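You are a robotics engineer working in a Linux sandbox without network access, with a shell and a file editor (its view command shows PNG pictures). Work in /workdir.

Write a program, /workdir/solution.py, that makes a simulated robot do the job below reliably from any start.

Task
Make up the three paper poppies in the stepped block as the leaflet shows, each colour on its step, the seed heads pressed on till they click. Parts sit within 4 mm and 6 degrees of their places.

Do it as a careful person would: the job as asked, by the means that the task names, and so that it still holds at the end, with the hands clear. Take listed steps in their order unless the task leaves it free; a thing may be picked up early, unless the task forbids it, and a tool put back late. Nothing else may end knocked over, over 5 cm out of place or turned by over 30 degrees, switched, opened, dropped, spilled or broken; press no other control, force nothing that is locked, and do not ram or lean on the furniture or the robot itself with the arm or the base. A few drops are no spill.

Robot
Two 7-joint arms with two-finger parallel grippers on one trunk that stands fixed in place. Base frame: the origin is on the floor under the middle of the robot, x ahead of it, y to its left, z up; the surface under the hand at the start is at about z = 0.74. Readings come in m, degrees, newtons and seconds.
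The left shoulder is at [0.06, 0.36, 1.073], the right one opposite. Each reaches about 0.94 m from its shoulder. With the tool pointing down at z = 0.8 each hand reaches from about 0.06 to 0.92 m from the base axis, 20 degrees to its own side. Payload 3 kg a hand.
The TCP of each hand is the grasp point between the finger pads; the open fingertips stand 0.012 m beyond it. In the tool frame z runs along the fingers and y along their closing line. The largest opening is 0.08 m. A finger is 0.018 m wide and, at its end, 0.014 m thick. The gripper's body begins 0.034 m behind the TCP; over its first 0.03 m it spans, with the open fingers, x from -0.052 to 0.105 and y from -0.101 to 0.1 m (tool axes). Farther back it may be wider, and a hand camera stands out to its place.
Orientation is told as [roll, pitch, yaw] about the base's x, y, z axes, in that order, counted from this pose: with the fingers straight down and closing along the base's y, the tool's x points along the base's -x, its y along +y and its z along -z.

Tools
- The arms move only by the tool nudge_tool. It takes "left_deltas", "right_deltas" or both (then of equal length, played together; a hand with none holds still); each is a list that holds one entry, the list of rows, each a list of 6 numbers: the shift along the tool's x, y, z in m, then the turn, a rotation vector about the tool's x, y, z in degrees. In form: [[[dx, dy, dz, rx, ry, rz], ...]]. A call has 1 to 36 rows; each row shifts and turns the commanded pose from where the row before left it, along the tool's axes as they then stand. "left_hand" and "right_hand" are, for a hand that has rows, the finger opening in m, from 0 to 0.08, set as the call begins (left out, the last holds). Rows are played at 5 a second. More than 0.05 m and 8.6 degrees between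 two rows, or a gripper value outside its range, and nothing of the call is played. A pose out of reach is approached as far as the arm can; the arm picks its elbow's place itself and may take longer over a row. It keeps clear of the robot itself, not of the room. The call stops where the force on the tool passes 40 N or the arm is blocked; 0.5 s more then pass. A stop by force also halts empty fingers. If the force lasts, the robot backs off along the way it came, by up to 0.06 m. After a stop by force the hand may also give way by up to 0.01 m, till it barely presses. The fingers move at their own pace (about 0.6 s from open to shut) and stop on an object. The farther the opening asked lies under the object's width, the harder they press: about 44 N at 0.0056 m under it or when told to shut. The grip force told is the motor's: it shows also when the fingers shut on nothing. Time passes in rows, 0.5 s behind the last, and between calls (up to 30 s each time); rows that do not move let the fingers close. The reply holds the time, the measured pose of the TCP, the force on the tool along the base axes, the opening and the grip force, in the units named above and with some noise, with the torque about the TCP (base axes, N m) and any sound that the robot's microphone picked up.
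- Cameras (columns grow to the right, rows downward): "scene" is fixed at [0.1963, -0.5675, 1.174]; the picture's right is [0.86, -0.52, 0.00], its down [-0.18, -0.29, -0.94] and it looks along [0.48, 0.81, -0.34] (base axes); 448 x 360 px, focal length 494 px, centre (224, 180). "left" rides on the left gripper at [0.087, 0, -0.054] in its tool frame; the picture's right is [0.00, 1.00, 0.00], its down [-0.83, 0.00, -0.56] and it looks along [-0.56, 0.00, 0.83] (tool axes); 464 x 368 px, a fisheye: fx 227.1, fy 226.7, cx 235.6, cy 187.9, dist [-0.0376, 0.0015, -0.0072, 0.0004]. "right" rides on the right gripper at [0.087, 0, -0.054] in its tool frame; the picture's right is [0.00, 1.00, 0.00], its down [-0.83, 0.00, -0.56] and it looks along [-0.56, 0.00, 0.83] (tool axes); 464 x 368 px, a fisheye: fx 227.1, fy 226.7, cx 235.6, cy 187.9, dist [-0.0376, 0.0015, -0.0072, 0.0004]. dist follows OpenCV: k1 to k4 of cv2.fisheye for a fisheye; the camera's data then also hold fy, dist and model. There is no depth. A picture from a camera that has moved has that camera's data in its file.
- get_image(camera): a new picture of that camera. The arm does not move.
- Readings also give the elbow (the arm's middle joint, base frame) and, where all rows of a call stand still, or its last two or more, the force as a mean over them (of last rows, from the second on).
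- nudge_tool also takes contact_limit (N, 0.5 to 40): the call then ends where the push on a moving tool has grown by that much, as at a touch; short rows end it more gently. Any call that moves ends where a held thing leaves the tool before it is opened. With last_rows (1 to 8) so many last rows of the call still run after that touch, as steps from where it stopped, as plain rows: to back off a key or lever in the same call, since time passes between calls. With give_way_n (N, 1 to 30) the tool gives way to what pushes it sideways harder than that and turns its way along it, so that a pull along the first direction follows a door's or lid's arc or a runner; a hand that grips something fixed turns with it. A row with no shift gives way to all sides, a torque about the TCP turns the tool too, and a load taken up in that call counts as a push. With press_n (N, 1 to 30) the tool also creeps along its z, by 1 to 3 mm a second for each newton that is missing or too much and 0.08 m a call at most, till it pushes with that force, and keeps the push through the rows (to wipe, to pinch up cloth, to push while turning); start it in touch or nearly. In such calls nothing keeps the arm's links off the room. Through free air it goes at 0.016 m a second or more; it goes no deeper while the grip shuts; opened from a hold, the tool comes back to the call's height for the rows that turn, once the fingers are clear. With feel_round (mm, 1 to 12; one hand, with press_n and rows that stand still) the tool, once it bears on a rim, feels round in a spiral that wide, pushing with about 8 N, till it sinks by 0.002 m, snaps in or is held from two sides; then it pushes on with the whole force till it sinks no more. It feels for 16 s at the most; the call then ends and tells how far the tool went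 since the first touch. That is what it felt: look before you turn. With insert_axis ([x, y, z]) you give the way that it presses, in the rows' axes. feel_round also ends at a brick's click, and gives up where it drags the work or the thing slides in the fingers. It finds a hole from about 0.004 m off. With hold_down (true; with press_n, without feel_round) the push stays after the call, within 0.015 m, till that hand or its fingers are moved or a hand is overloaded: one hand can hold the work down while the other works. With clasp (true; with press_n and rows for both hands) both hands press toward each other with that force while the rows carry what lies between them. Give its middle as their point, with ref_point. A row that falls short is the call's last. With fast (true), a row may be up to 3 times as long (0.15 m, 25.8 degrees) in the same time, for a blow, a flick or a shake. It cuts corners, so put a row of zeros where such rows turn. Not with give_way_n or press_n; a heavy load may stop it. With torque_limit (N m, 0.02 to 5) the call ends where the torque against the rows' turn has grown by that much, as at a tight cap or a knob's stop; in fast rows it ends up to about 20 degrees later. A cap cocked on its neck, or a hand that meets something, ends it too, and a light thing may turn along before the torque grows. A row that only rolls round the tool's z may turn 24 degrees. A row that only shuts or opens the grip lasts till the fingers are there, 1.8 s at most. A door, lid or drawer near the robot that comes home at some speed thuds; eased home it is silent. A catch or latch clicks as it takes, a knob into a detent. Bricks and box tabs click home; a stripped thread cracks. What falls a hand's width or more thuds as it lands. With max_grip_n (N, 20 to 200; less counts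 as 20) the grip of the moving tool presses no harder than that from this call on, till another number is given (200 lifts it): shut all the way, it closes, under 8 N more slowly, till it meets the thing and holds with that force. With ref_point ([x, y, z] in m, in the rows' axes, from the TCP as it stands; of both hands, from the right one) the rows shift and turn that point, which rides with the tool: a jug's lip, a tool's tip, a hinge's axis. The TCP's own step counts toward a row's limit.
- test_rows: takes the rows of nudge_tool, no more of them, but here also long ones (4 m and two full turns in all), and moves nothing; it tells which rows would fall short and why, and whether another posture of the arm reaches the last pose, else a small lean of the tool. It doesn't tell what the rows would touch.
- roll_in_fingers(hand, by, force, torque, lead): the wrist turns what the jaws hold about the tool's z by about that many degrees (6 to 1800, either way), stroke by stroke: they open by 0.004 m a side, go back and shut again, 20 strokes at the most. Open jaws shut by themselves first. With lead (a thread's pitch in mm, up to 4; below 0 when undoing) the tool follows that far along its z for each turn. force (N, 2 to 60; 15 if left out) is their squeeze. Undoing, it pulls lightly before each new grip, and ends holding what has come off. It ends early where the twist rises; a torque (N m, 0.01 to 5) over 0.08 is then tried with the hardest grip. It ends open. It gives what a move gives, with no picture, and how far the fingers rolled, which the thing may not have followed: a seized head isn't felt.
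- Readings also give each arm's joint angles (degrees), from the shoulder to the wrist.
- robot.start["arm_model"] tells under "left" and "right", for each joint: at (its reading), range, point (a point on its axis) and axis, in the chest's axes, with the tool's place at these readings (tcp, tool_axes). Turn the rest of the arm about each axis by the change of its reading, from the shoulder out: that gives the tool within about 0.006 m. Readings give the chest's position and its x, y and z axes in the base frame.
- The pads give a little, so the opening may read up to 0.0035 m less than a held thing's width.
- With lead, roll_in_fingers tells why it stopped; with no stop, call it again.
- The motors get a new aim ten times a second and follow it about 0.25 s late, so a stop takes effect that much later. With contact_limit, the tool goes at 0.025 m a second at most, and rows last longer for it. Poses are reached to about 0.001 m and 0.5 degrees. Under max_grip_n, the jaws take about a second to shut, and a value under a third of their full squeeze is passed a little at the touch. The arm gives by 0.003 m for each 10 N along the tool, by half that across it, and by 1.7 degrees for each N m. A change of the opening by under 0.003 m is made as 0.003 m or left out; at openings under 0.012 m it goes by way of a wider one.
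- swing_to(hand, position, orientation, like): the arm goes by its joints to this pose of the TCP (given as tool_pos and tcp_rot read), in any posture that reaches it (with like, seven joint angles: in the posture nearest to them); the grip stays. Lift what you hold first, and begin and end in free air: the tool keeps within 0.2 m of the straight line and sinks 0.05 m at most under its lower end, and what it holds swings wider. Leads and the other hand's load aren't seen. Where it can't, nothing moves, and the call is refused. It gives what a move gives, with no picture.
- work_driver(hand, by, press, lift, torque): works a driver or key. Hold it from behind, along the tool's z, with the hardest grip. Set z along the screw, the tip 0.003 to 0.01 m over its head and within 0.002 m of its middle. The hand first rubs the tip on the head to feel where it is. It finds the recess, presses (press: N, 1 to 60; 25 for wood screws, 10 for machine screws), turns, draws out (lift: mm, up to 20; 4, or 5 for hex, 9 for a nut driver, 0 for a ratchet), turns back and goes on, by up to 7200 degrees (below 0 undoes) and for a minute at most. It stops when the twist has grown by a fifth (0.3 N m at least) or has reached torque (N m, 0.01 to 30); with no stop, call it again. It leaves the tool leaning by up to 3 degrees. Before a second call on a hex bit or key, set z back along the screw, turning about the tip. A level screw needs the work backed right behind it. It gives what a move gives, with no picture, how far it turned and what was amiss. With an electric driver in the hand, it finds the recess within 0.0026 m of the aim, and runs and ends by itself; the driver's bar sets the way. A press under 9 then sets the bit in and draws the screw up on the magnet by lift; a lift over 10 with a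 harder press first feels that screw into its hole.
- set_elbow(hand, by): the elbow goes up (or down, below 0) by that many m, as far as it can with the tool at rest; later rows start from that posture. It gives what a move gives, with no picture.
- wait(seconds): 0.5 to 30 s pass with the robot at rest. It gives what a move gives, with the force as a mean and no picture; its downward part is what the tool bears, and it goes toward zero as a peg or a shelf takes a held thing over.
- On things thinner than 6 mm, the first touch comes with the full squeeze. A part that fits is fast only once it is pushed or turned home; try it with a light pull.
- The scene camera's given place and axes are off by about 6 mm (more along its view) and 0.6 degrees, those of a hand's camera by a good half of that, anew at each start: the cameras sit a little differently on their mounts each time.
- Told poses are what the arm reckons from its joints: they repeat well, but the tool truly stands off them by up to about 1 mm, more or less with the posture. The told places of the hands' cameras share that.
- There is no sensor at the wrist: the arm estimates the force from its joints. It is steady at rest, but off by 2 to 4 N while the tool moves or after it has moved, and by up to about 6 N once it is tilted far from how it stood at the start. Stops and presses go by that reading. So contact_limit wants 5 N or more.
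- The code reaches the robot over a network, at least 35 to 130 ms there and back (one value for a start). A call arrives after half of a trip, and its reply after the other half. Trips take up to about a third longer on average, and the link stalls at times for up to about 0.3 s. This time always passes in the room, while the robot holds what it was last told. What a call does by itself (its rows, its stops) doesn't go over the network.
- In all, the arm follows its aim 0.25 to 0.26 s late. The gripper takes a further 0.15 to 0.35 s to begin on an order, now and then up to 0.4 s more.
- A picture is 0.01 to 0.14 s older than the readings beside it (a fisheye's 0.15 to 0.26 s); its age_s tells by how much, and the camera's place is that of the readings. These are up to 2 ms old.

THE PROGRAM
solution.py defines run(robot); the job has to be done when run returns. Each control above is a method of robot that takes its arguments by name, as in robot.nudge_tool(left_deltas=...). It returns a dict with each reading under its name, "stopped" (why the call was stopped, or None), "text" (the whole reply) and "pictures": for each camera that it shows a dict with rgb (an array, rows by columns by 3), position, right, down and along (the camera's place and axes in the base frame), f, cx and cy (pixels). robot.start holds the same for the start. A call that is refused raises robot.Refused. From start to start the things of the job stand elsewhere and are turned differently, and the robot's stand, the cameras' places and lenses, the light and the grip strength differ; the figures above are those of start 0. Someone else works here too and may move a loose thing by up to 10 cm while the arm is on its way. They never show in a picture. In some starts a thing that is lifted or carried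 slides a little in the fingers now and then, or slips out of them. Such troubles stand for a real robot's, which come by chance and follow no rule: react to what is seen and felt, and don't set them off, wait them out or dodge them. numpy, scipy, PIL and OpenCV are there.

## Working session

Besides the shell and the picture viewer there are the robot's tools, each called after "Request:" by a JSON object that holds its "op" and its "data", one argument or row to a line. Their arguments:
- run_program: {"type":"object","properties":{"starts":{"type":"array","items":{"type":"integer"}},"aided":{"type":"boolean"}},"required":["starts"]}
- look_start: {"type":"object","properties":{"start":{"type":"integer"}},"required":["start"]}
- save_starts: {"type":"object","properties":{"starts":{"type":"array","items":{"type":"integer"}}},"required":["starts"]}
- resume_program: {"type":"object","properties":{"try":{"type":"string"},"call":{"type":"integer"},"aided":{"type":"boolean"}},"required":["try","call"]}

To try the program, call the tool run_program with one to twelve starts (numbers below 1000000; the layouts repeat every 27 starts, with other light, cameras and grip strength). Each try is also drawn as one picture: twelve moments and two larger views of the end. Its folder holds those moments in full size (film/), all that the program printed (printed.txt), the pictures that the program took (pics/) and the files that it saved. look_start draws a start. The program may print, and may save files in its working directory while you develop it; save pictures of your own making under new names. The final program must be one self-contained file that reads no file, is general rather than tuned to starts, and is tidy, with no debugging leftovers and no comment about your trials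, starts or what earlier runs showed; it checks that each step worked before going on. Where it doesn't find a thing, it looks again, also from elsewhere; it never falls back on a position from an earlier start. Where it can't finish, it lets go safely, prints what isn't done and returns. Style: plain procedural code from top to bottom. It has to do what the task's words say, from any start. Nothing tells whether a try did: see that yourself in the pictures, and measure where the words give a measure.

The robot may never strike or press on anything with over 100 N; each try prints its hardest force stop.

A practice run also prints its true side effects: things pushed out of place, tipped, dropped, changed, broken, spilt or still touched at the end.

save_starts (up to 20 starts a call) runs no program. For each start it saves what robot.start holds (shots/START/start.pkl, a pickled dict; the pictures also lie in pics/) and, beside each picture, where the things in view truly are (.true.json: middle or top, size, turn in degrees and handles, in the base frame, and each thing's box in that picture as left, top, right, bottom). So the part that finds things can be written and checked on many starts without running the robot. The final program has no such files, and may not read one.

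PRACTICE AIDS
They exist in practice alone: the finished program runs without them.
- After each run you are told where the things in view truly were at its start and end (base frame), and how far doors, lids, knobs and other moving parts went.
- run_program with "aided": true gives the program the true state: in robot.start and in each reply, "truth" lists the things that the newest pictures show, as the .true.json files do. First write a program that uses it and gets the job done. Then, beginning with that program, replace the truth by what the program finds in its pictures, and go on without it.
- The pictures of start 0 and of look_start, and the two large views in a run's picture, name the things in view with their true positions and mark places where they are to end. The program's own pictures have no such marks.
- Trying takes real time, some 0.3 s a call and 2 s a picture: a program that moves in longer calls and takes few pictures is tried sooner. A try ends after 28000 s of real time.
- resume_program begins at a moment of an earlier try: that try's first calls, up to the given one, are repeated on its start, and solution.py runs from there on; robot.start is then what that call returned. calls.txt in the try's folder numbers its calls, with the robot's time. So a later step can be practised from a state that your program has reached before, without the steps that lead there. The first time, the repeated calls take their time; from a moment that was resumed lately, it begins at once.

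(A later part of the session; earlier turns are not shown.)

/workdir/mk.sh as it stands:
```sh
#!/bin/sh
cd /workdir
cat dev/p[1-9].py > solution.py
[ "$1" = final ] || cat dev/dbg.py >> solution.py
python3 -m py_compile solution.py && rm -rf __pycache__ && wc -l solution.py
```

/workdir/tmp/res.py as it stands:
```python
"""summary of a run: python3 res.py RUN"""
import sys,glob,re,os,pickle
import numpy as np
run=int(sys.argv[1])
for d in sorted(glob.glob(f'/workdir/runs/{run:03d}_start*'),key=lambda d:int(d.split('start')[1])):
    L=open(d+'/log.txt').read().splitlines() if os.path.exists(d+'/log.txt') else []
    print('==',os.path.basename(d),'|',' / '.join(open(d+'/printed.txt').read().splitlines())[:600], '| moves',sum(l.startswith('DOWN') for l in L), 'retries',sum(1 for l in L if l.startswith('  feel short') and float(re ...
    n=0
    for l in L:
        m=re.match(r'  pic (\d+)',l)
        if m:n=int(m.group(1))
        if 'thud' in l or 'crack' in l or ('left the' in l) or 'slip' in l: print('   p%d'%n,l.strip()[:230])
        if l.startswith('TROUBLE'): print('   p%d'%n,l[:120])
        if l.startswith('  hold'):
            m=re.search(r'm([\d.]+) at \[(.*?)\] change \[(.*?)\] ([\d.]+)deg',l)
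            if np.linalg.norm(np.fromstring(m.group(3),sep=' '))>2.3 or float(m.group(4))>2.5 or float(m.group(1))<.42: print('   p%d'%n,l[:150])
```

Request:
{"op": "run_program", "data": {
  "starts": [19,20,21,22,23,24,25,26,5,10,14,9],
  "aided": true
}}

```text
start 19: the program ran to its end; ended at 1039 s after 656 calls; force stops 0; side effects: none; picture: runs/027_start19/film.png
truly, at the start (base frame, m): stepped block middle [0.665, 0.251, 0.767], turned -89.0 degrees; poppy stem middle [0.812, 0.031, 0.814], turned -85.0 degrees; leaf collar middle [0.443, 0.304, 0.751], turned -12.0 degrees; large orange petal cup middle [0.465, -0.007, 0.754], turned -162.0 degrees; small orange petal cup middle [0.757, 0.395, 0.753], turned 73.0 degrees; poppy stem middle [0.817, -0.02, 0.814], turned -85.0 degrees; leaf collar middle [0.559, 0.24, 0.751], turned 60.0 degrees; large yellow petal cup middle [0.625, 0.469, 0.754], turned -108.0 degrees; small yellow petal cup middle [0.802, 0.143, 0.753], turned -69.0 degrees; poppy stem middle [0.822, -0.072, 0.814], turned -85.0 degrees; leaf collar middle [0.513, 0.129, 0.751], turned 50.0 degrees; large pink petal cup middle [0.774, 0.507, 0.754], turned -110.0 degrees; small pink petal cup middle [0.797, 0.261, 0.753], turned 73.0 degrees; seed head middle [0.664, 0.079, 0.749], turned 30.0 degrees; seed head middle [0.737, -0.043, 0.749], turned 4.0 degrees; seed head middle [0.457, 0.229, 0.749], turned -34.0 degrees
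truly, at the end (base frame, m): stepped block middle [0.665, 0.251, 0.767], turned -89.0 degrees; poppy stem middle [0.668, 0.158, 0.814], turned -114.0 degrees; leaf collar middle [0.664, 0.346, 0.831], turned -54.0 degrees; large orange petal cup middle [0.664, 0.346, 0.896], turned -132.0 degrees; small orange petal cup middle [0.663, 0.346, 0.903], turned -7.0 degrees; poppy stem middle [0.665, 0.252, 0.826], turned -115.0 degrees; leaf collar middle [0.667, 0.158, 0.807], turned 115.0 degrees; large yellow petal cup middle [0.665, 0.252, 0.884], turned -131.0 degrees; small yellow petal cup middle [0.665, 0.252, 0.891], turned -95.0 degrees; poppy stem middle [0.663, 0.345, 0.838], turned -83.0 degrees; leaf collar middle [0.665, 0.252, 0.819], turned 37.0 degrees; large pink petal cup middle [0.668, 0.158, 0.872], turned 83.0 degrees; small pink petal cup middle [0.668, 0.158, 0.879], turned -5.0 degrees; seed head middle [0.668, 0.158, 0.89], turned -65.0 degrees; seed head middle [0.663, 0.345, 0.914], turned -44.0 degrees; seed head middle [0.665, 0.252, 0.902], turned -47.0 degrees
stem: the small pink is not where it was
The three poppies are made up.
cpu 35 pics 136 calls 467

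start 20: the program ran to its end; ended at 1030 s after 736 calls; force stops 0; side effects: none; picture: runs/027_start20/film.png
truly, at the start (base frame, m): stepped block middle [0.633, 0.285, 0.767], turned -97.0 degrees; poppy stem middle [0.807, 0.039, 0.814], turned -90.0 degrees; leaf collar middle [0.796, 0.185, 0.751], turned 32.0 degrees; large orange petal cup middle [0.624, -0.095, 0.754], turned 132.0 degrees; small orange petal cup middle [0.78, 0.456, 0.753], turned 172.0 degrees; poppy stem middle [0.806, -0.013, 0.814], turned -90.0 degrees; leaf collar middle [0.497, 0.207, 0.751], turned 155.0 degrees; large yellow petal cup middle [0.441, 0.344, 0.754], turned -74.0 degrees; small yellow petal cup middle [0.576, 0.019, 0.753], turned -127.0 degrees; poppy stem middle [0.806, -0.065, 0.814], turned -90.0 degrees; leaf collar middle [0.745, 0.091, 0.751], turned -95.0 degrees; large pink petal cup middle [0.564, 0.508, 0.754], turned -176.0 degrees; small pink petal cup middle [0.78, 0.292, 0.753], turned -163.0 degrees; seed head middle [0.547, 0.099, 0.749], turned -153.0 degrees; seed head middle [0.649, 0.092, 0.749], turned -40.0 degrees; seed head middle [0.386, 0.106, 0.749], turned 169.0 degrees
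truly, at the end (base frame, m): stepped block middle [0.633, 0.285, 0.767], turned -97.0 degrees; poppy stem middle [0.622, 0.191, 0.814], turned -129.0 degrees; leaf collar middle [0.634, 0.285, 0.819], turned 29.0 degrees; large orange petal cup middle [0.645, 0.379, 0.896], turned 153.0 degrees; small orange petal cup middle [0.645, 0.378, 0.903], turned 79.0 degrees; poppy stem middle [0.633, 0.285, 0.826], turned -84.0 degrees; leaf collar middle [0.622, 0.191, 0.807], turned 103.0 degrees; large yellow petal cup middle [0.633, 0.285, 0.884], turned -66.0 degrees; small yellow petal cup middle [0.633, 0.285, 0.891], turned -102.0 degrees; poppy stem middle [0.645, 0.378, 0.838], turned -64.0 degrees; leaf collar middle [0.645, 0.378, 0.831], turned -61.0 degrees; large pink petal cup middle [0.622, 0.192, 0.872], turned 153.0 degrees; small pink petal cup middle [0.622, 0.192, 0.879], turned 167.0 degrees; seed head middle [0.622, 0.191, 0.89], turned -75.0 degrees; seed head middle [0.645, 0.378, 0.914], turned -16.0 degrees; seed head middle [0.633, 0.285, 0.902], turned -53.0 degrees
stem: the stem does not go on
The three poppies are made up.
cpu 26 pics 130 calls 569

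start 21: the program ran to its end; ended at 999 s after 636 calls; force stops 0; side effects: none; picture: runs/027_start21/film.png
truly, at the start (base frame, m): stepped block middle [0.656, 0.311, 0.767], turned -90.0 degrees; poppy stem middle [0.802, 0.109, 0.814], turned -103.0 degrees; leaf collar middle [0.513, 0.534, 0.751], turned 164.0 degrees; large orange petal cup middle [0.624, 0.063, 0.754], turned -121.0 degrees; small orange petal cup middle [0.776, 0.42, 0.753], turned 22.0 degrees; poppy stem middle [0.79, 0.059, 0.814], turned -103.0 degrees; leaf collar middle [0.47, 0.256, 0.751], turned 141.0 degrees; large yellow petal cup middle [0.694, 0.532, 0.754], turned 37.0 degrees; small yellow petal cup middle [0.757, -0.065, 0.753], turned -3.0 degrees; poppy stem middle [0.779, 0.008, 0.814], turned -103.0 degrees; leaf collar middle [0.578, 0.254, 0.751], turned 79.0 degrees; large pink petal cup middle [0.431, 0.37, 0.754], turned 8.0 degrees; small pink petal cup middle [0.775, 0.325, 0.753], turned -42.0 degrees; seed head middle [0.651, -0.043, 0.749], turned 126.0 degrees; seed head middle [0.54, 0.094, 0.749], turned 76.0 degrees; seed head middle [0.763, 0.225, 0.749], turned 131.0 degrees
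truly, at the end (base frame, m): stepped block middle [0.656, 0.311, 0.767], turned -90.0 degrees; poppy stem middle [0.655, 0.405, 0.838], turned -148.0 degrees; leaf collar middle [0.656, 0.217, 0.807], turned 109.0 degrees; large orange petal cup middle [0.655, 0.405, 0.896], turned -131.0 degrees; small orange petal cup middle [0.655, 0.405, 0.903], turned -8.0 degrees; poppy stem middle [0.656, 0.311, 0.826], turned -44.0 degrees; leaf collar middle [0.656, 0.311, 0.819], turned 35.0 degrees; large yellow petal cup middle [0.656, 0.311, 0.884], turned -133.0 degrees; small yellow petal cup middle [0.656, 0.311, 0.891], turned -6.0 degrees; poppy stem middle [0.656, 0.217, 0.814], turned -43.0 degrees; leaf collar middle [0.656, 0.405, 0.831], turned -55.0 degrees; large pink petal cup middle [0.656, 0.217, 0.872], turned 13.0 degrees; small pink petal cup middle [0.656, 0.217, 0.879], turned -96.0 degrees; seed head middle [0.656, 0.217, 0.89], turned -51.0 degrees; seed head middle [0.656, 0.311, 0.902], turned -36.0 degrees; seed head middle [0.655, 0.405, 0.914], turned -57.0 degrees
stem: the small orange is not where it was
The three poppies are made up.
cpu 38 pics 134 calls 446

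start 22: the program ran to its end; ended at 1640 s after 946 calls; force stops 0; side effects: none; picture: runs/027_start22/film.png
truly, at the start (base frame, m): stepped block middle [0.667, 0.28, 0.767], turned -90.0 degrees; poppy stem middle [0.808, 0.048, 0.814], turned -85.0 degrees; leaf collar middle [0.405, 0.313, 0.751], turned -100.0 degrees; large orange petal cup middle [0.672, 0.023, 0.754], turned -171.0 degrees; small orange petal cup middle [0.532, 0.355, 0.753], turned 159.0 degrees; poppy stem middle [0.812, -0.004, 0.814], turned -85.0 degrees; leaf collar middle [0.378, 0.091, 0.751], turned -86.0 degrees; large yellow petal cup middle [0.446, 0.51, 0.754], turned -113.0 degrees; small yellow petal cup middle [0.527, 0.237, 0.753], turned 130.0 degrees; poppy stem middle [0.816, -0.056, 0.814], turned -85.0 degrees; leaf collar middle [0.526, 0.145, 0.751], turned 34.0 degrees; large pink petal cup middle [0.77, 0.392, 0.754], turned -15.0 degrees; small pink petal cup middle [0.791, 0.295, 0.753], turned -173.0 degrees; seed head middle [0.666, -0.091, 0.749], turned 138.0 degrees; seed head middle [0.573, -0.078, 0.749], turned -66.0 degrees; seed head middle [0.806, -0.132, 0.749], turned 116.0 degrees
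truly, at the end (base frame, m): stepped block middle [0.667, 0.28, 0.767], turned -90.0 degrees; poppy stem middle [0.668, 0.186, 0.814], turned -116.0 degrees; leaf collar middle [0.667, 0.28, 0.819], turned -142.0 degrees; large orange petal cup middle [0.667, 0.375, 0.896], turned -130.0 degrees; small orange petal cup middle [0.666, 0.375, 0.903], turned 87.0 degrees; poppy stem middle [0.667, 0.28, 0.826], turned -84.0 degrees; leaf collar middle [0.668, 0.187, 0.807], turned -70.0 degrees; large yellow petal cup middle [0.667, 0.281, 0.884], turned -130.0 degrees; small yellow petal cup middle [0.667, 0.281, 0.891], turned 86.0 degrees; poppy stem middle [0.667, 0.374, 0.838], turned -84.0 degrees; leaf collar middle [0.666, 0.374, 0.831], turned 126.0 degrees; large pink petal cup middle [0.668, 0.186, 0.872], turned -58.0 degrees; small pink petal cup middle [0.668, 0.186, 0.879], turned 85.0 degrees; seed head middle [0.668, 0.186, 0.89], turned -77.0 degrees; seed head middle [0.667, 0.28, 0.902], turned -46.0 degrees; seed head middle [0.806, -0.132, 0.749], turned 116.0 degrees
stem: the large pink is not where it was
collar: something is in the way at the head
collar: something is in the way at the head
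collar: something is in the way at the head
collar: something is in the way at the head
collar: something is in the way at the head
head: the right hand did not get there: stopped in row 6 (right hand): the force on the tool changed by as much as was asked; the commanded pose now lies on the row's line, as far along as the tool got
head: the right hand did not get there: stopped in row 6 (right hand): the force on the tool changed by as much as was asked; the commanded pose now lies on the row's line, as far along as the tool got
head: the right hand did not get there: stopped in row 6 (right hand): the force on the tool changed by as much as was asked; the commanded pose now lies on the row's line, as far along as the tool got
head: the right hand did not get there: stopped in row 6 (right hand): the force on the tool changed by as much as was asked; the commanded pose now lies on the row's line, as far along as the tool got
head: the right hand did not get there: stopped in row 6 (right hand): the force on the tool changed by as much as was asked; the commanded pose now lies on the row's line, as far along as the tool got
head: the right hand did not get there: stopped in row 6 (right hand): the force on the tool changed by as much as was asked; the commanded pose now lies on the row's line, as far along as the tool got
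Not done: the head of the orange flower is not on, nor what comes after it
cpu 70 pics 232 calls 602

start 23: the program ran to its end; ended at 1052 s after 682 calls; force stops 0; side effects: none; picture: runs/027_start23/film.png
truly, at the start (base frame, m): stepped block middle [0.684, 0.292, 0.767], turned -89.0 degrees; poppy stem middle [0.8, 0.093, 0.814], turned -90.0 degrees; leaf collar middle [0.405, 0.357, 0.751], turned 178.0 degrees; large orange petal cup middle [0.688, 0.015, 0.754], turned 131.0 degrees; small orange petal cup middle [0.778, 0.406, 0.753], turned -67.0 degrees; poppy stem middle [0.8, 0.041, 0.814], turned -90.0 degrees; leaf collar middle [0.535, 0.025, 0.751], turned -100.0 degrees; large yellow petal cup middle [0.383, 0.509, 0.754], turned 134.0 degrees; small yellow petal cup middle [0.792, 0.264, 0.753], turned -82.0 degrees; poppy stem middle [0.8, -0.011, 0.814], turned -90.0 degrees; leaf collar middle [0.564, 0.477, 0.751], turned 22.0 degrees; large pink petal cup middle [0.693, 0.535, 0.754], turned -146.0 degrees; small pink petal cup middle [0.6, 0.198, 0.753], turned 91.0 degrees; seed head middle [0.565, 0.375, 0.749], turned 54.0 degrees; seed head middle [0.456, 0.239, 0.749], turned -136.0 degrees; seed head middle [0.483, 0.327, 0.749], turned -170.0 degrees
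truly, at the end (base frame, m): stepped block middle [0.684, 0.292, 0.767], turned -89.0 degrees; poppy stem middle [0.685, 0.198, 0.814], turned -44.0 degrees; leaf collar middle [0.684, 0.292, 0.819], turned 38.0 degrees; large orange petal cup middle [0.683, 0.386, 0.896], turned 160.0 degrees; small orange petal cup middle [0.683, 0.386, 0.903], turned -96.0 degrees; poppy stem middle [0.684, 0.292, 0.826], turned -75.0 degrees; leaf collar middle [0.685, 0.198, 0.807], turned -70.0 degrees; large yellow petal cup middle [0.684, 0.292, 0.884], turned 87.0 degrees; small yellow petal cup middle [0.684, 0.292, 0.891], turned -95.0 degrees; poppy stem middle [0.683, 0.386, 0.838], turned -75.0 degrees; leaf collar middle [0.683, 0.386, 0.831], turned -54.0 degrees; large pink petal cup middle [0.685, 0.198, 0.872], turned 83.0 degrees; small pink petal cup middle [0.685, 0.198, 0.879], turned -5.0 degrees; seed head middle [0.684, 0.292, 0.902], turned -56.0 degrees; seed head middle [0.683, 0.386, 0.914], turned -45.0 degrees; seed head middle [0.685, 0.198, 0.89], turned -52.0 degrees
small pink: the small pink is not where it was
The three poppies are made up.
cpu 30 pics 135 calls 499

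start 24: the program ran to its end; ended at 895 s after 586 calls; force stops 0; side effects: none; picture: runs/027_start24/film.png
truly, at the start (base frame, m): stepped block middle [0.64, 0.212, 0.767], turned -80.0 degrees; poppy stem middle [0.796, 0.027, 0.814], turned -97.0 degrees; leaf collar middle [0.397, 0.281, 0.751], turned 115.0 degrees; large orange petal cup middle [0.503, -0.095, 0.754], turned 107.0 degrees; small orange petal cup middle [0.782, 0.356, 0.753], turned 129.0 degrees; poppy stem middle [0.789, -0.024, 0.814], turned -97.0 degrees; leaf collar middle [0.529, 0.186, 0.751], turned -63.0 degrees; large yellow petal cup middle [0.626, 0.463, 0.754], turned -67.0 degrees; small yellow petal cup middle [0.79, 0.146, 0.753], turned -49.0 degrees; poppy stem middle [0.783, -0.076, 0.814], turned -97.0 degrees; leaf collar middle [0.448, 0.409, 0.751], turned 148.0 degrees; large pink petal cup middle [0.768, 0.473, 0.754], turned 149.0 degrees; small pink petal cup middle [0.787, 0.242, 0.753], turned -10.0 degrees; seed head middle [0.515, 0.274, 0.749], turned -105.0 degrees; seed head middle [0.69, -0.109, 0.749], turned 6.0 degrees; seed head middle [0.666, 0.018, 0.749], turned 131.0 degrees
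truly, at the end (base frame, m): stepped block middle [0.64, 0.212, 0.767], turned -80.0 degrees; poppy stem middle [0.657, 0.119, 0.814], turned -117.0 degrees; leaf collar middle [0.657, 0.119, 0.807], turned 119.0 degrees; large orange petal cup middle [0.623, 0.305, 0.896], turned 169.0 degrees; small orange petal cup middle [0.623, 0.305, 0.903], turned 95.0 degrees; poppy stem middle [0.64, 0.212, 0.826], turned -89.0 degrees; leaf collar middle [0.624, 0.304, 0.831], turned -44.0 degrees; large yellow petal cup middle [0.64, 0.212, 0.884], turned -46.0 degrees; small yellow petal cup middle [0.64, 0.212, 0.891], turned -86.0 degrees; poppy stem middle [0.624, 0.305, 0.838], turned -86.0 degrees; leaf collar middle [0.64, 0.212, 0.819], turned 46.0 degrees; large pink petal cup middle [0.657, 0.119, 0.872], turned 95.0 degrees; small pink petal cup middle [0.657, 0.119, 0.879], turned -85.0 degrees; seed head middle [0.64, 0.212, 0.902], turned -75.0 degrees; seed head middle [0.657, 0.119, 0.89], turned -71.0 degrees; seed head middle [0.623, 0.305, 0.914], turned -51.0 degrees
The three poppies are made up.
cpu 26 pics 119 calls 429

start 25: the program ran to its end; ended at 888 s after 565 calls; force stops 0; side effects: none; picture: runs/027_start25/film.png
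truly, at the start (base frame, m): stepped block middle [0.665, 0.263, 0.767], turned -93.0 degrees; poppy stem middle [0.76, 0.058, 0.814], turned -94.0 degrees; leaf collar middle [0.459, 0.425, 0.751], turned 81.0 degrees; large orange petal cup middle [0.659, -0.036, 0.754], turned 83.0 degrees; small orange petal cup middle [0.797, 0.444, 0.753], turned 114.0 degrees; poppy stem middle [0.756, 0.006, 0.814], turned -94.0 degrees; leaf collar middle [0.508, 0.311, 0.751], turned -179.0 degrees; large yellow petal cup middle [0.56, 0.386, 0.754], turned 175.0 degrees; small yellow petal cup middle [0.764, 0.146, 0.753], turned -134.0 degrees; poppy stem middle [0.752, -0.046, 0.814], turned -94.0 degrees; leaf collar middle [0.494, 0.155, 0.751], turned -118.0 degrees; large pink petal cup middle [0.616, 0.516, 0.754], turned -91.0 degrees; small pink petal cup middle [0.777, 0.283, 0.753], turned -118.0 degrees; seed head middle [0.512, -0.09, 0.749], turned 76.0 degrees; seed head middle [0.824, 0.007, 0.749], turned -132.0 degrees; seed head middle [0.617, 0.077, 0.749], turned -136.0 degrees
truly, at the end (base frame, m): stepped block middle [0.665, 0.263, 0.767], turned -93.0 degrees; poppy stem middle [0.66, 0.169, 0.814], turned -37.0 degrees; leaf collar middle [0.664, 0.264, 0.819], turned 33.0 degrees; large orange petal cup middle [0.67, 0.357, 0.896], turned 83.0 degrees; small orange petal cup middle [0.669, 0.357, 0.903], turned -7.0 degrees; poppy stem middle [0.665, 0.263, 0.826], turned -83.0 degrees; leaf collar middle [0.669, 0.357, 0.831], turned 122.0 degrees; large yellow petal cup middle [0.664, 0.264, 0.884], turned 156.0 degrees; small yellow petal cup middle [0.665, 0.264, 0.891], turned 82.0 degrees; poppy stem middle [0.669, 0.357, 0.838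], turned -82.0 degrees; leaf collar middle [0.66, 0.17, 0.807], turned -72.0 degrees; large pink petal cup middle [0.66, 0.17, 0.872], turned -61.0 degrees; small pink petal cup middle [0.66, 0.17, 0.879], turned 172.0 degrees; seed head middle [0.66, 0.17, 0.89], turned -64.0 degrees; seed head middle [0.665, 0.263, 0.902], turned -55.0 degrees; seed head middle [0.67, 0.357, 0.914], turned -60.0 degrees
The three poppies are made up.
cpu 26 pics 116 calls 411

start 26: the program ran to its end; ended at 842 s after 547 calls; force stops 0; side effects: none; picture: runs/027_start26/film.png
truly, at the start (base frame, m): stepped block middle [0.629, 0.243, 0.767], turned -81.0 degrees; poppy stem middle [0.784, 0.005, 0.814], turned -82.0 degrees; leaf collar middle [0.495, 0.402, 0.751], turned -18.0 degrees; large orange petal cup middle [0.677, -0.006, 0.754], turned 169.0 degrees; small orange petal cup middle [0.733, 0.377, 0.753], turned -5.0 degrees; poppy stem middle [0.791, -0.046, 0.814], turned -82.0 degrees; leaf collar middle [0.513, 0.297, 0.751], turned -28.0 degrees; large yellow petal cup middle [0.554, 0.558, 0.754], turned 170.0 degrees; small yellow petal cup middle [0.76, 0.11, 0.753], turned -79.0 degrees; poppy stem middle [0.798, -0.098, 0.814], turned -82.0 degrees; leaf collar middle [0.484, 0.204, 0.751], turned -64.0 degrees; large pink petal cup middle [0.709, 0.478, 0.754], turned 15.0 degrees; small pink petal cup middle [0.754, 0.291, 0.753], turned -26.0 degrees; seed head middle [0.529, 0.081, 0.749], turned 65.0 degrees; seed head middle [0.572, 0.048, 0.749], turned 83.0 degrees; seed head middle [0.561, -0.04, 0.749], turned 87.0 degrees
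truly, at the end (base frame, m): stepped block middle [0.629, 0.243, 0.767], turned -81.0 degrees; poppy stem middle [0.643, 0.15, 0.814], turned -90.0 degrees; leaf collar middle [0.628, 0.243, 0.819], turned -135.0 degrees; large orange petal cup middle [0.614, 0.335, 0.896], turned -122.0 degrees; small orange petal cup middle [0.614, 0.336, 0.903], turned 1.0 degrees; poppy stem middle [0.629, 0.243, 0.826], turned -75.0 degrees; leaf collar middle [0.614, 0.336, 0.831], turned -46.0 degrees; large yellow petal cup middle [0.629, 0.243, 0.884], turned 167.0 degrees; small yellow petal cup middle [0.629, 0.243, 0.891], turned 3.0 degrees; poppy stem middle [0.614, 0.336, 0.838], turned -57.0 degrees; leaf collar middle [0.642, 0.15, 0.807], turned -61.0 degrees; large pink petal cup middle [0.643, 0.15, 0.872], turned -122.0 degrees; small pink petal cup middle [0.643, 0.15, 0.879], turned -86.0 degrees; seed head middle [0.643, 0.15, 0.89], turned -58.0 degrees; seed head middle [0.614, 0.336, 0.914], turned -52.0 degrees; seed head middle [0.629, 0.243, 0.902], turned -50.0 degrees
The three poppies are made up.
cpu 24 pics 116 calls 390

start 5: the program ran to its end; ended at 1098 s after 676 calls; force stops 0; side effects: none; picture: runs/027_start5/film.png
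truly, at the start (base frame, m): stepped block middle [0.68, 0.242, 0.767], turned -85.0 degrees; poppy stem middle [0.809, 0.121, 0.814], turned -97.0 degrees; leaf collar middle [0.575, 0.375, 0.751], turned -95.0 degrees; large orange petal cup middle [0.664, -0.002, 0.754], turned -168.0 degrees; small orange petal cup middle [0.779, 0.492, 0.753], turned -52.0 degrees; poppy stem middle [0.803, 0.069, 0.814], turned -97.0 degrees; leaf collar middle [0.476, 0.515, 0.751], turned 66.0 degrees; large yellow petal cup middle [0.573, 0.628, 0.754], turned -169.0 degrees; small yellow petal cup middle [0.533, 0.206, 0.753], turned 174.0 degrees; poppy stem middle [0.796, 0.018, 0.814], turned -97.0 degrees; leaf collar middle [0.44, 0.158, 0.751], turned 99.0 degrees; large pink petal cup middle [0.648, 0.505, 0.754], turned -17.0 degrees; small pink petal cup middle [0.783, 0.251, 0.753], turned 32.0 degrees; seed head middle [0.516, 0.27, 0.749], turned 151.0 degrees; seed head middle [0.455, 0.369, 0.749], turned 58.0 degrees; seed head middle [0.87, -0.109, 0.749], turned 125.0 degrees
truly, at the end (base frame, m): stepped block middle [0.68, 0.242, 0.767], turned -85.0 degrees; poppy stem middle [0.672, 0.335, 0.838], turned -137.0 degrees; leaf collar middle [0.68, 0.242, 0.819], turned -138.0 degrees; large orange petal cup middle [0.672, 0.336, 0.896], turned -126.0 degrees; small orange petal cup middle [0.672, 0.336, 0.903], turned 94.0 degrees; poppy stem middle [0.68, 0.242, 0.826], turned 178.0 degrees; leaf collar middle [0.673, 0.336, 0.831], turned 136.0 degrees; large yellow petal cup middle [0.68, 0.242, 0.884], turned 92.0 degrees; small yellow petal cup middle [0.68, 0.242, 0.891], turned 89.0 degrees; poppy stem middle [0.688, 0.148, 0.814],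 turned -83.0 degrees; leaf collar middle [0.688, 0.148, 0.807], turned 118.0 degrees; large pink petal cup middle [0.688, 0.149, 0.872], turned -128.0 degrees; small pink petal cup middle [0.688, 0.149, 0.879], turned 0.0 degrees; seed head middle [0.672, 0.335, 0.914], turned 115.0 degrees; seed head middle [0.68, 0.242, 0.902], turned -48.0 degrees; seed head middle [0.688, 0.148, 0.89], turned -60.0 degrees
head: the left hand did not get there: stopped in row 7 (left hand): the held thing left the tool; the commanded pose is now the measured one
head: the head is not where it was
The three poppies are made up.
cpu 31 pics 149 calls 476

start 10: the program ran to its end; ended at 966 s after 636 calls; force stops 0; side effects: none; picture: runs/027_start10/film.png
truly, at the start (base frame, m): stepped block middle [0.693, 0.251, 0.767], turned -91.0 degrees; poppy stem middle [0.775, 0.138, 0.814], turned -89.0 degrees; leaf collar middle [0.541, 0.487, 0.751], turned -63.0 degrees; large orange petal cup middle [0.453, 0.06, 0.754], turned 98.0 degrees; small orange petal cup middle [0.588, 0.261, 0.753], turned 177.0 degrees; poppy stem middle [0.776, 0.086, 0.814], turned -89.0 degrees; leaf collar middle [0.503, 0.317, 0.751], turned 91.0 degrees; large yellow petal cup middle [0.398, 0.559, 0.754], turned 105.0 degrees; small yellow petal cup middle [0.789, 0.247, 0.753], turned -48.0 degrees; poppy stem middle [0.776, 0.034, 0.814], turned -89.0 degrees; leaf collar middle [0.555, 0.054, 0.751], turned -102.0 degrees; large pink petal cup middle [0.769, 0.542, 0.754], turned -108.0 degrees; small pink petal cup middle [0.81, 0.408, 0.753], turned 78.0 degrees; seed head middle [0.848, 0.094, 0.749], turned -117.0 degrees; seed head middle [0.614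, 0.064, 0.749], turned 109.0 degrees; seed head middle [0.643, 0.473, 0.749], turned 75.0 degrees
truly, at the end (base frame, m): stepped block middle [0.693, 0.251, 0.767], turned -91.0 degrees; poppy stem middle [0.691, 0.158, 0.814], turned -90.0 degrees; leaf collar middle [0.692, 0.252, 0.819], turned -144.0 degrees; large orange petal cup middle [0.694, 0.346, 0.896], turned 158.0 degrees; small orange petal cup middle [0.694, 0.346, 0.903], turned 175.0 degrees; poppy stem middle [0.692, 0.251, 0.826], turned -76.0 degrees; leaf collar middle [0.691, 0.158, 0.807], turned 108.0 degrees; large yellow petal cup middle [0.693, 0.251, 0.884], turned 86.0 degrees; small yellow petal cup middle [0.692, 0.252, 0.891], turned 172.0 degrees; poppy stem middle [0.694, 0.346, 0.838], turned -69.0 degrees; leaf collar middle [0.694, 0.345, 0.831], turned -55.0 degrees; large pink petal cup middle [0.691, 0.157, 0.872], turned -130.0 degrees; small pink petal cup middle [0.691, 0.158, 0.879], turned -6.0 degrees; seed head middle [0.694, 0.346, 0.914], turned -31.0 degrees; seed head middle [0.691, 0.158, 0.89], turned -74.0 degrees; seed head middle [0.692, 0.251, 0.902], turned -52.0 degrees
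The three poppies are made up.
cpu 29 pics 124 calls 472

start 14: the program ran to its end; ended at 928 s after 593 calls; force stops 0; side effects: none; picture: runs/027_start14/film.png
truly, at the start (base frame, m): stepped block middle [0.652, 0.278, 0.767], turned 96.0 degrees; poppy stem middle [0.772, 0.04, 0.814], turned -91.0 degrees; leaf collar middle [0.691, 0.491, 0.751], turned 101.0 degrees; large orange petal cup middle [0.664, -0.054, 0.754], turned -90.0 degrees; small orange petal cup middle [0.803, 0.344, 0.753], turned 48.0 degrees; poppy stem middle [0.771, -0.012, 0.814], turned -91.0 degrees; leaf collar middle [0.482, 0.359, 0.751], turned -131.0 degrees; large yellow petal cup middle [0.505, 0.485, 0.754], turned -30.0 degrees; small yellow petal cup middle [0.414, 0.184, 0.753], turned -63.0 degrees; poppy stem middle [0.77, -0.064, 0.814], turned -91.0 degrees; leaf collar middle [0.579, 0.087, 0.751], turned -175.0 degrees; large pink petal cup middle [0.789, 0.499, 0.754], turned -17.0 degrees; small pink petal cup middle [0.534, -0.048, 0.753], turned -34.0 degrees; seed head middle [0.556, 0.149, 0.749], turned 10.0 degrees; seed head middle [0.855, -0.016, 0.749], turned 22.0 degrees; seed head middle [0.374, -0.064, 0.749], turned 143.0 degrees
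truly, at the end (base frame, m): stepped block middle [0.652, 0.278, 0.767], turned 96.0 degrees; poppy stem middle [0.642, 0.372, 0.814], turned -55.0 degrees; leaf collar middle [0.663, 0.185, 0.831], turned -48.0 degrees; large orange petal cup middle [0.663, 0.185, 0.896], turned -87.0 degrees; small orange petal cup middle [0.662, 0.185, 0.903], turned 92.0 degrees; poppy stem middle [0.652, 0.278, 0.826], turned -69.0 degrees; leaf collar middle [0.641, 0.372, 0.807], turned -64.0 degrees; large yellow petal cup middle [0.652, 0.279, 0.884], turned -87.0 degrees; small yellow petal cup middle [0.652, 0.278, 0.891], turned -89.0 degrees; poppy stem middle [0.663, 0.185, 0.838], turned -84.0 degrees; leaf collar middle [0.652, 0.278, 0.819], turned 43.0 degrees; large pink petal cup middle [0.641, 0.372, 0.872], turned -159.0 degrees; small pink petal cup middle [0.641, 0.372, 0.879], turned 2.0 degrees; seed head middle [0.642, 0.372, 0.89], turned -46.0 degrees; seed head middle [0.652, 0.278, 0.902], turned -100.0 degrees; seed head middle [0.663, 0.185, 0.914], turned -54.0 degrees
collar: the head is not where it was
The three poppies are made up.
cpu 33 pics 125 calls 422

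start 9: the program ran to its end; ended at 927 s after 599 calls; force stops 0; side effects: none; picture: runs/027_start9/film.png
truly, at the start (base frame, m): stepped block middle [0.67, 0.309, 0.767], turned -91.0 degrees; poppy stem middle [0.762, 0.022, 0.814], turned -74.0 degrees; leaf collar middle [0.547, 0.265, 0.751], turned -93.0 degrees; large orange petal cup middle [0.552, 0.026, 0.754], turned -175.0 degrees; small orange petal cup middle [0.466, 0.345, 0.753], turned -102.0 degrees; poppy stem middle [0.776, -0.028, 0.814], turned -74.0 degrees; leaf collar middle [0.817, 0.184, 0.751], turned 113.0 degrees; large yellow petal cup middle [0.539, 0.498, 0.754], turned 17.0 degrees; small yellow petal cup middle [0.534, 0.142, 0.753], turned 81.0 degrees; poppy stem middle [0.79, -0.078, 0.814], turned -74.0 degrees; leaf collar middle [0.455, -0.097, 0.751], turned -9.0 degrees; large pink petal cup middle [0.784, 0.441, 0.754], turned -144.0 degrees; small pink petal cup middle [0.786, 0.293, 0.753], turned 29.0 degrees; seed head middle [0.591, 0.235, 0.749], turned -21.0 degrees; seed head middle [0.448, 0.188, 0.749], turned 139.0 degrees; seed head middle [0.434, 0.269, 0.749], turned -16.0 degrees
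truly, at the end (base frame, m): stepped block middle [0.67, 0.309, 0.767], turned -91.0 degrees; poppy stem middle [0.669, 0.215, 0.814], turned -44.0 degrees; leaf collar middle [0.669, 0.216, 0.807], turned -71.0 degrees; large orange petal cup middle [0.67, 0.403, 0.896], turned -130.0 degrees; small orange petal cup middle [0.67, 0.403, 0.903], turned -96.0 degrees; poppy stem middle [0.67, 0.309, 0.826], turned -65.0 degrees; leaf collar middle [0.669, 0.309, 0.819], turned 30.0 degrees; large yellow petal cup middle [0.669, 0.309, 0.884], turned 13.0 degrees; small yellow petal cup middle [0.67, 0.309, 0.891], turned 80.0 degrees; poppy stem middle [0.671, 0.403, 0.838], turned -45.0 degrees; leaf collar middle [0.671, 0.403, 0.831], turned -55.0 degrees; large pink petal cup middle [0.669, 0.215, 0.872], turned 157.0 degrees; small pink petal cup middle [0.669, 0.216, 0.879], turned -95.0 degrees; seed head middle [0.671, 0.403, 0.914], turned -38.0 degrees; seed head middle [0.67, 0.309, 0.902], turned -45.0 degrees; seed head middle [0.669, 0.215, 0.89], turned -73.0 degrees
The three poppies are made up.
cpu 26 pics 122 calls 437
```

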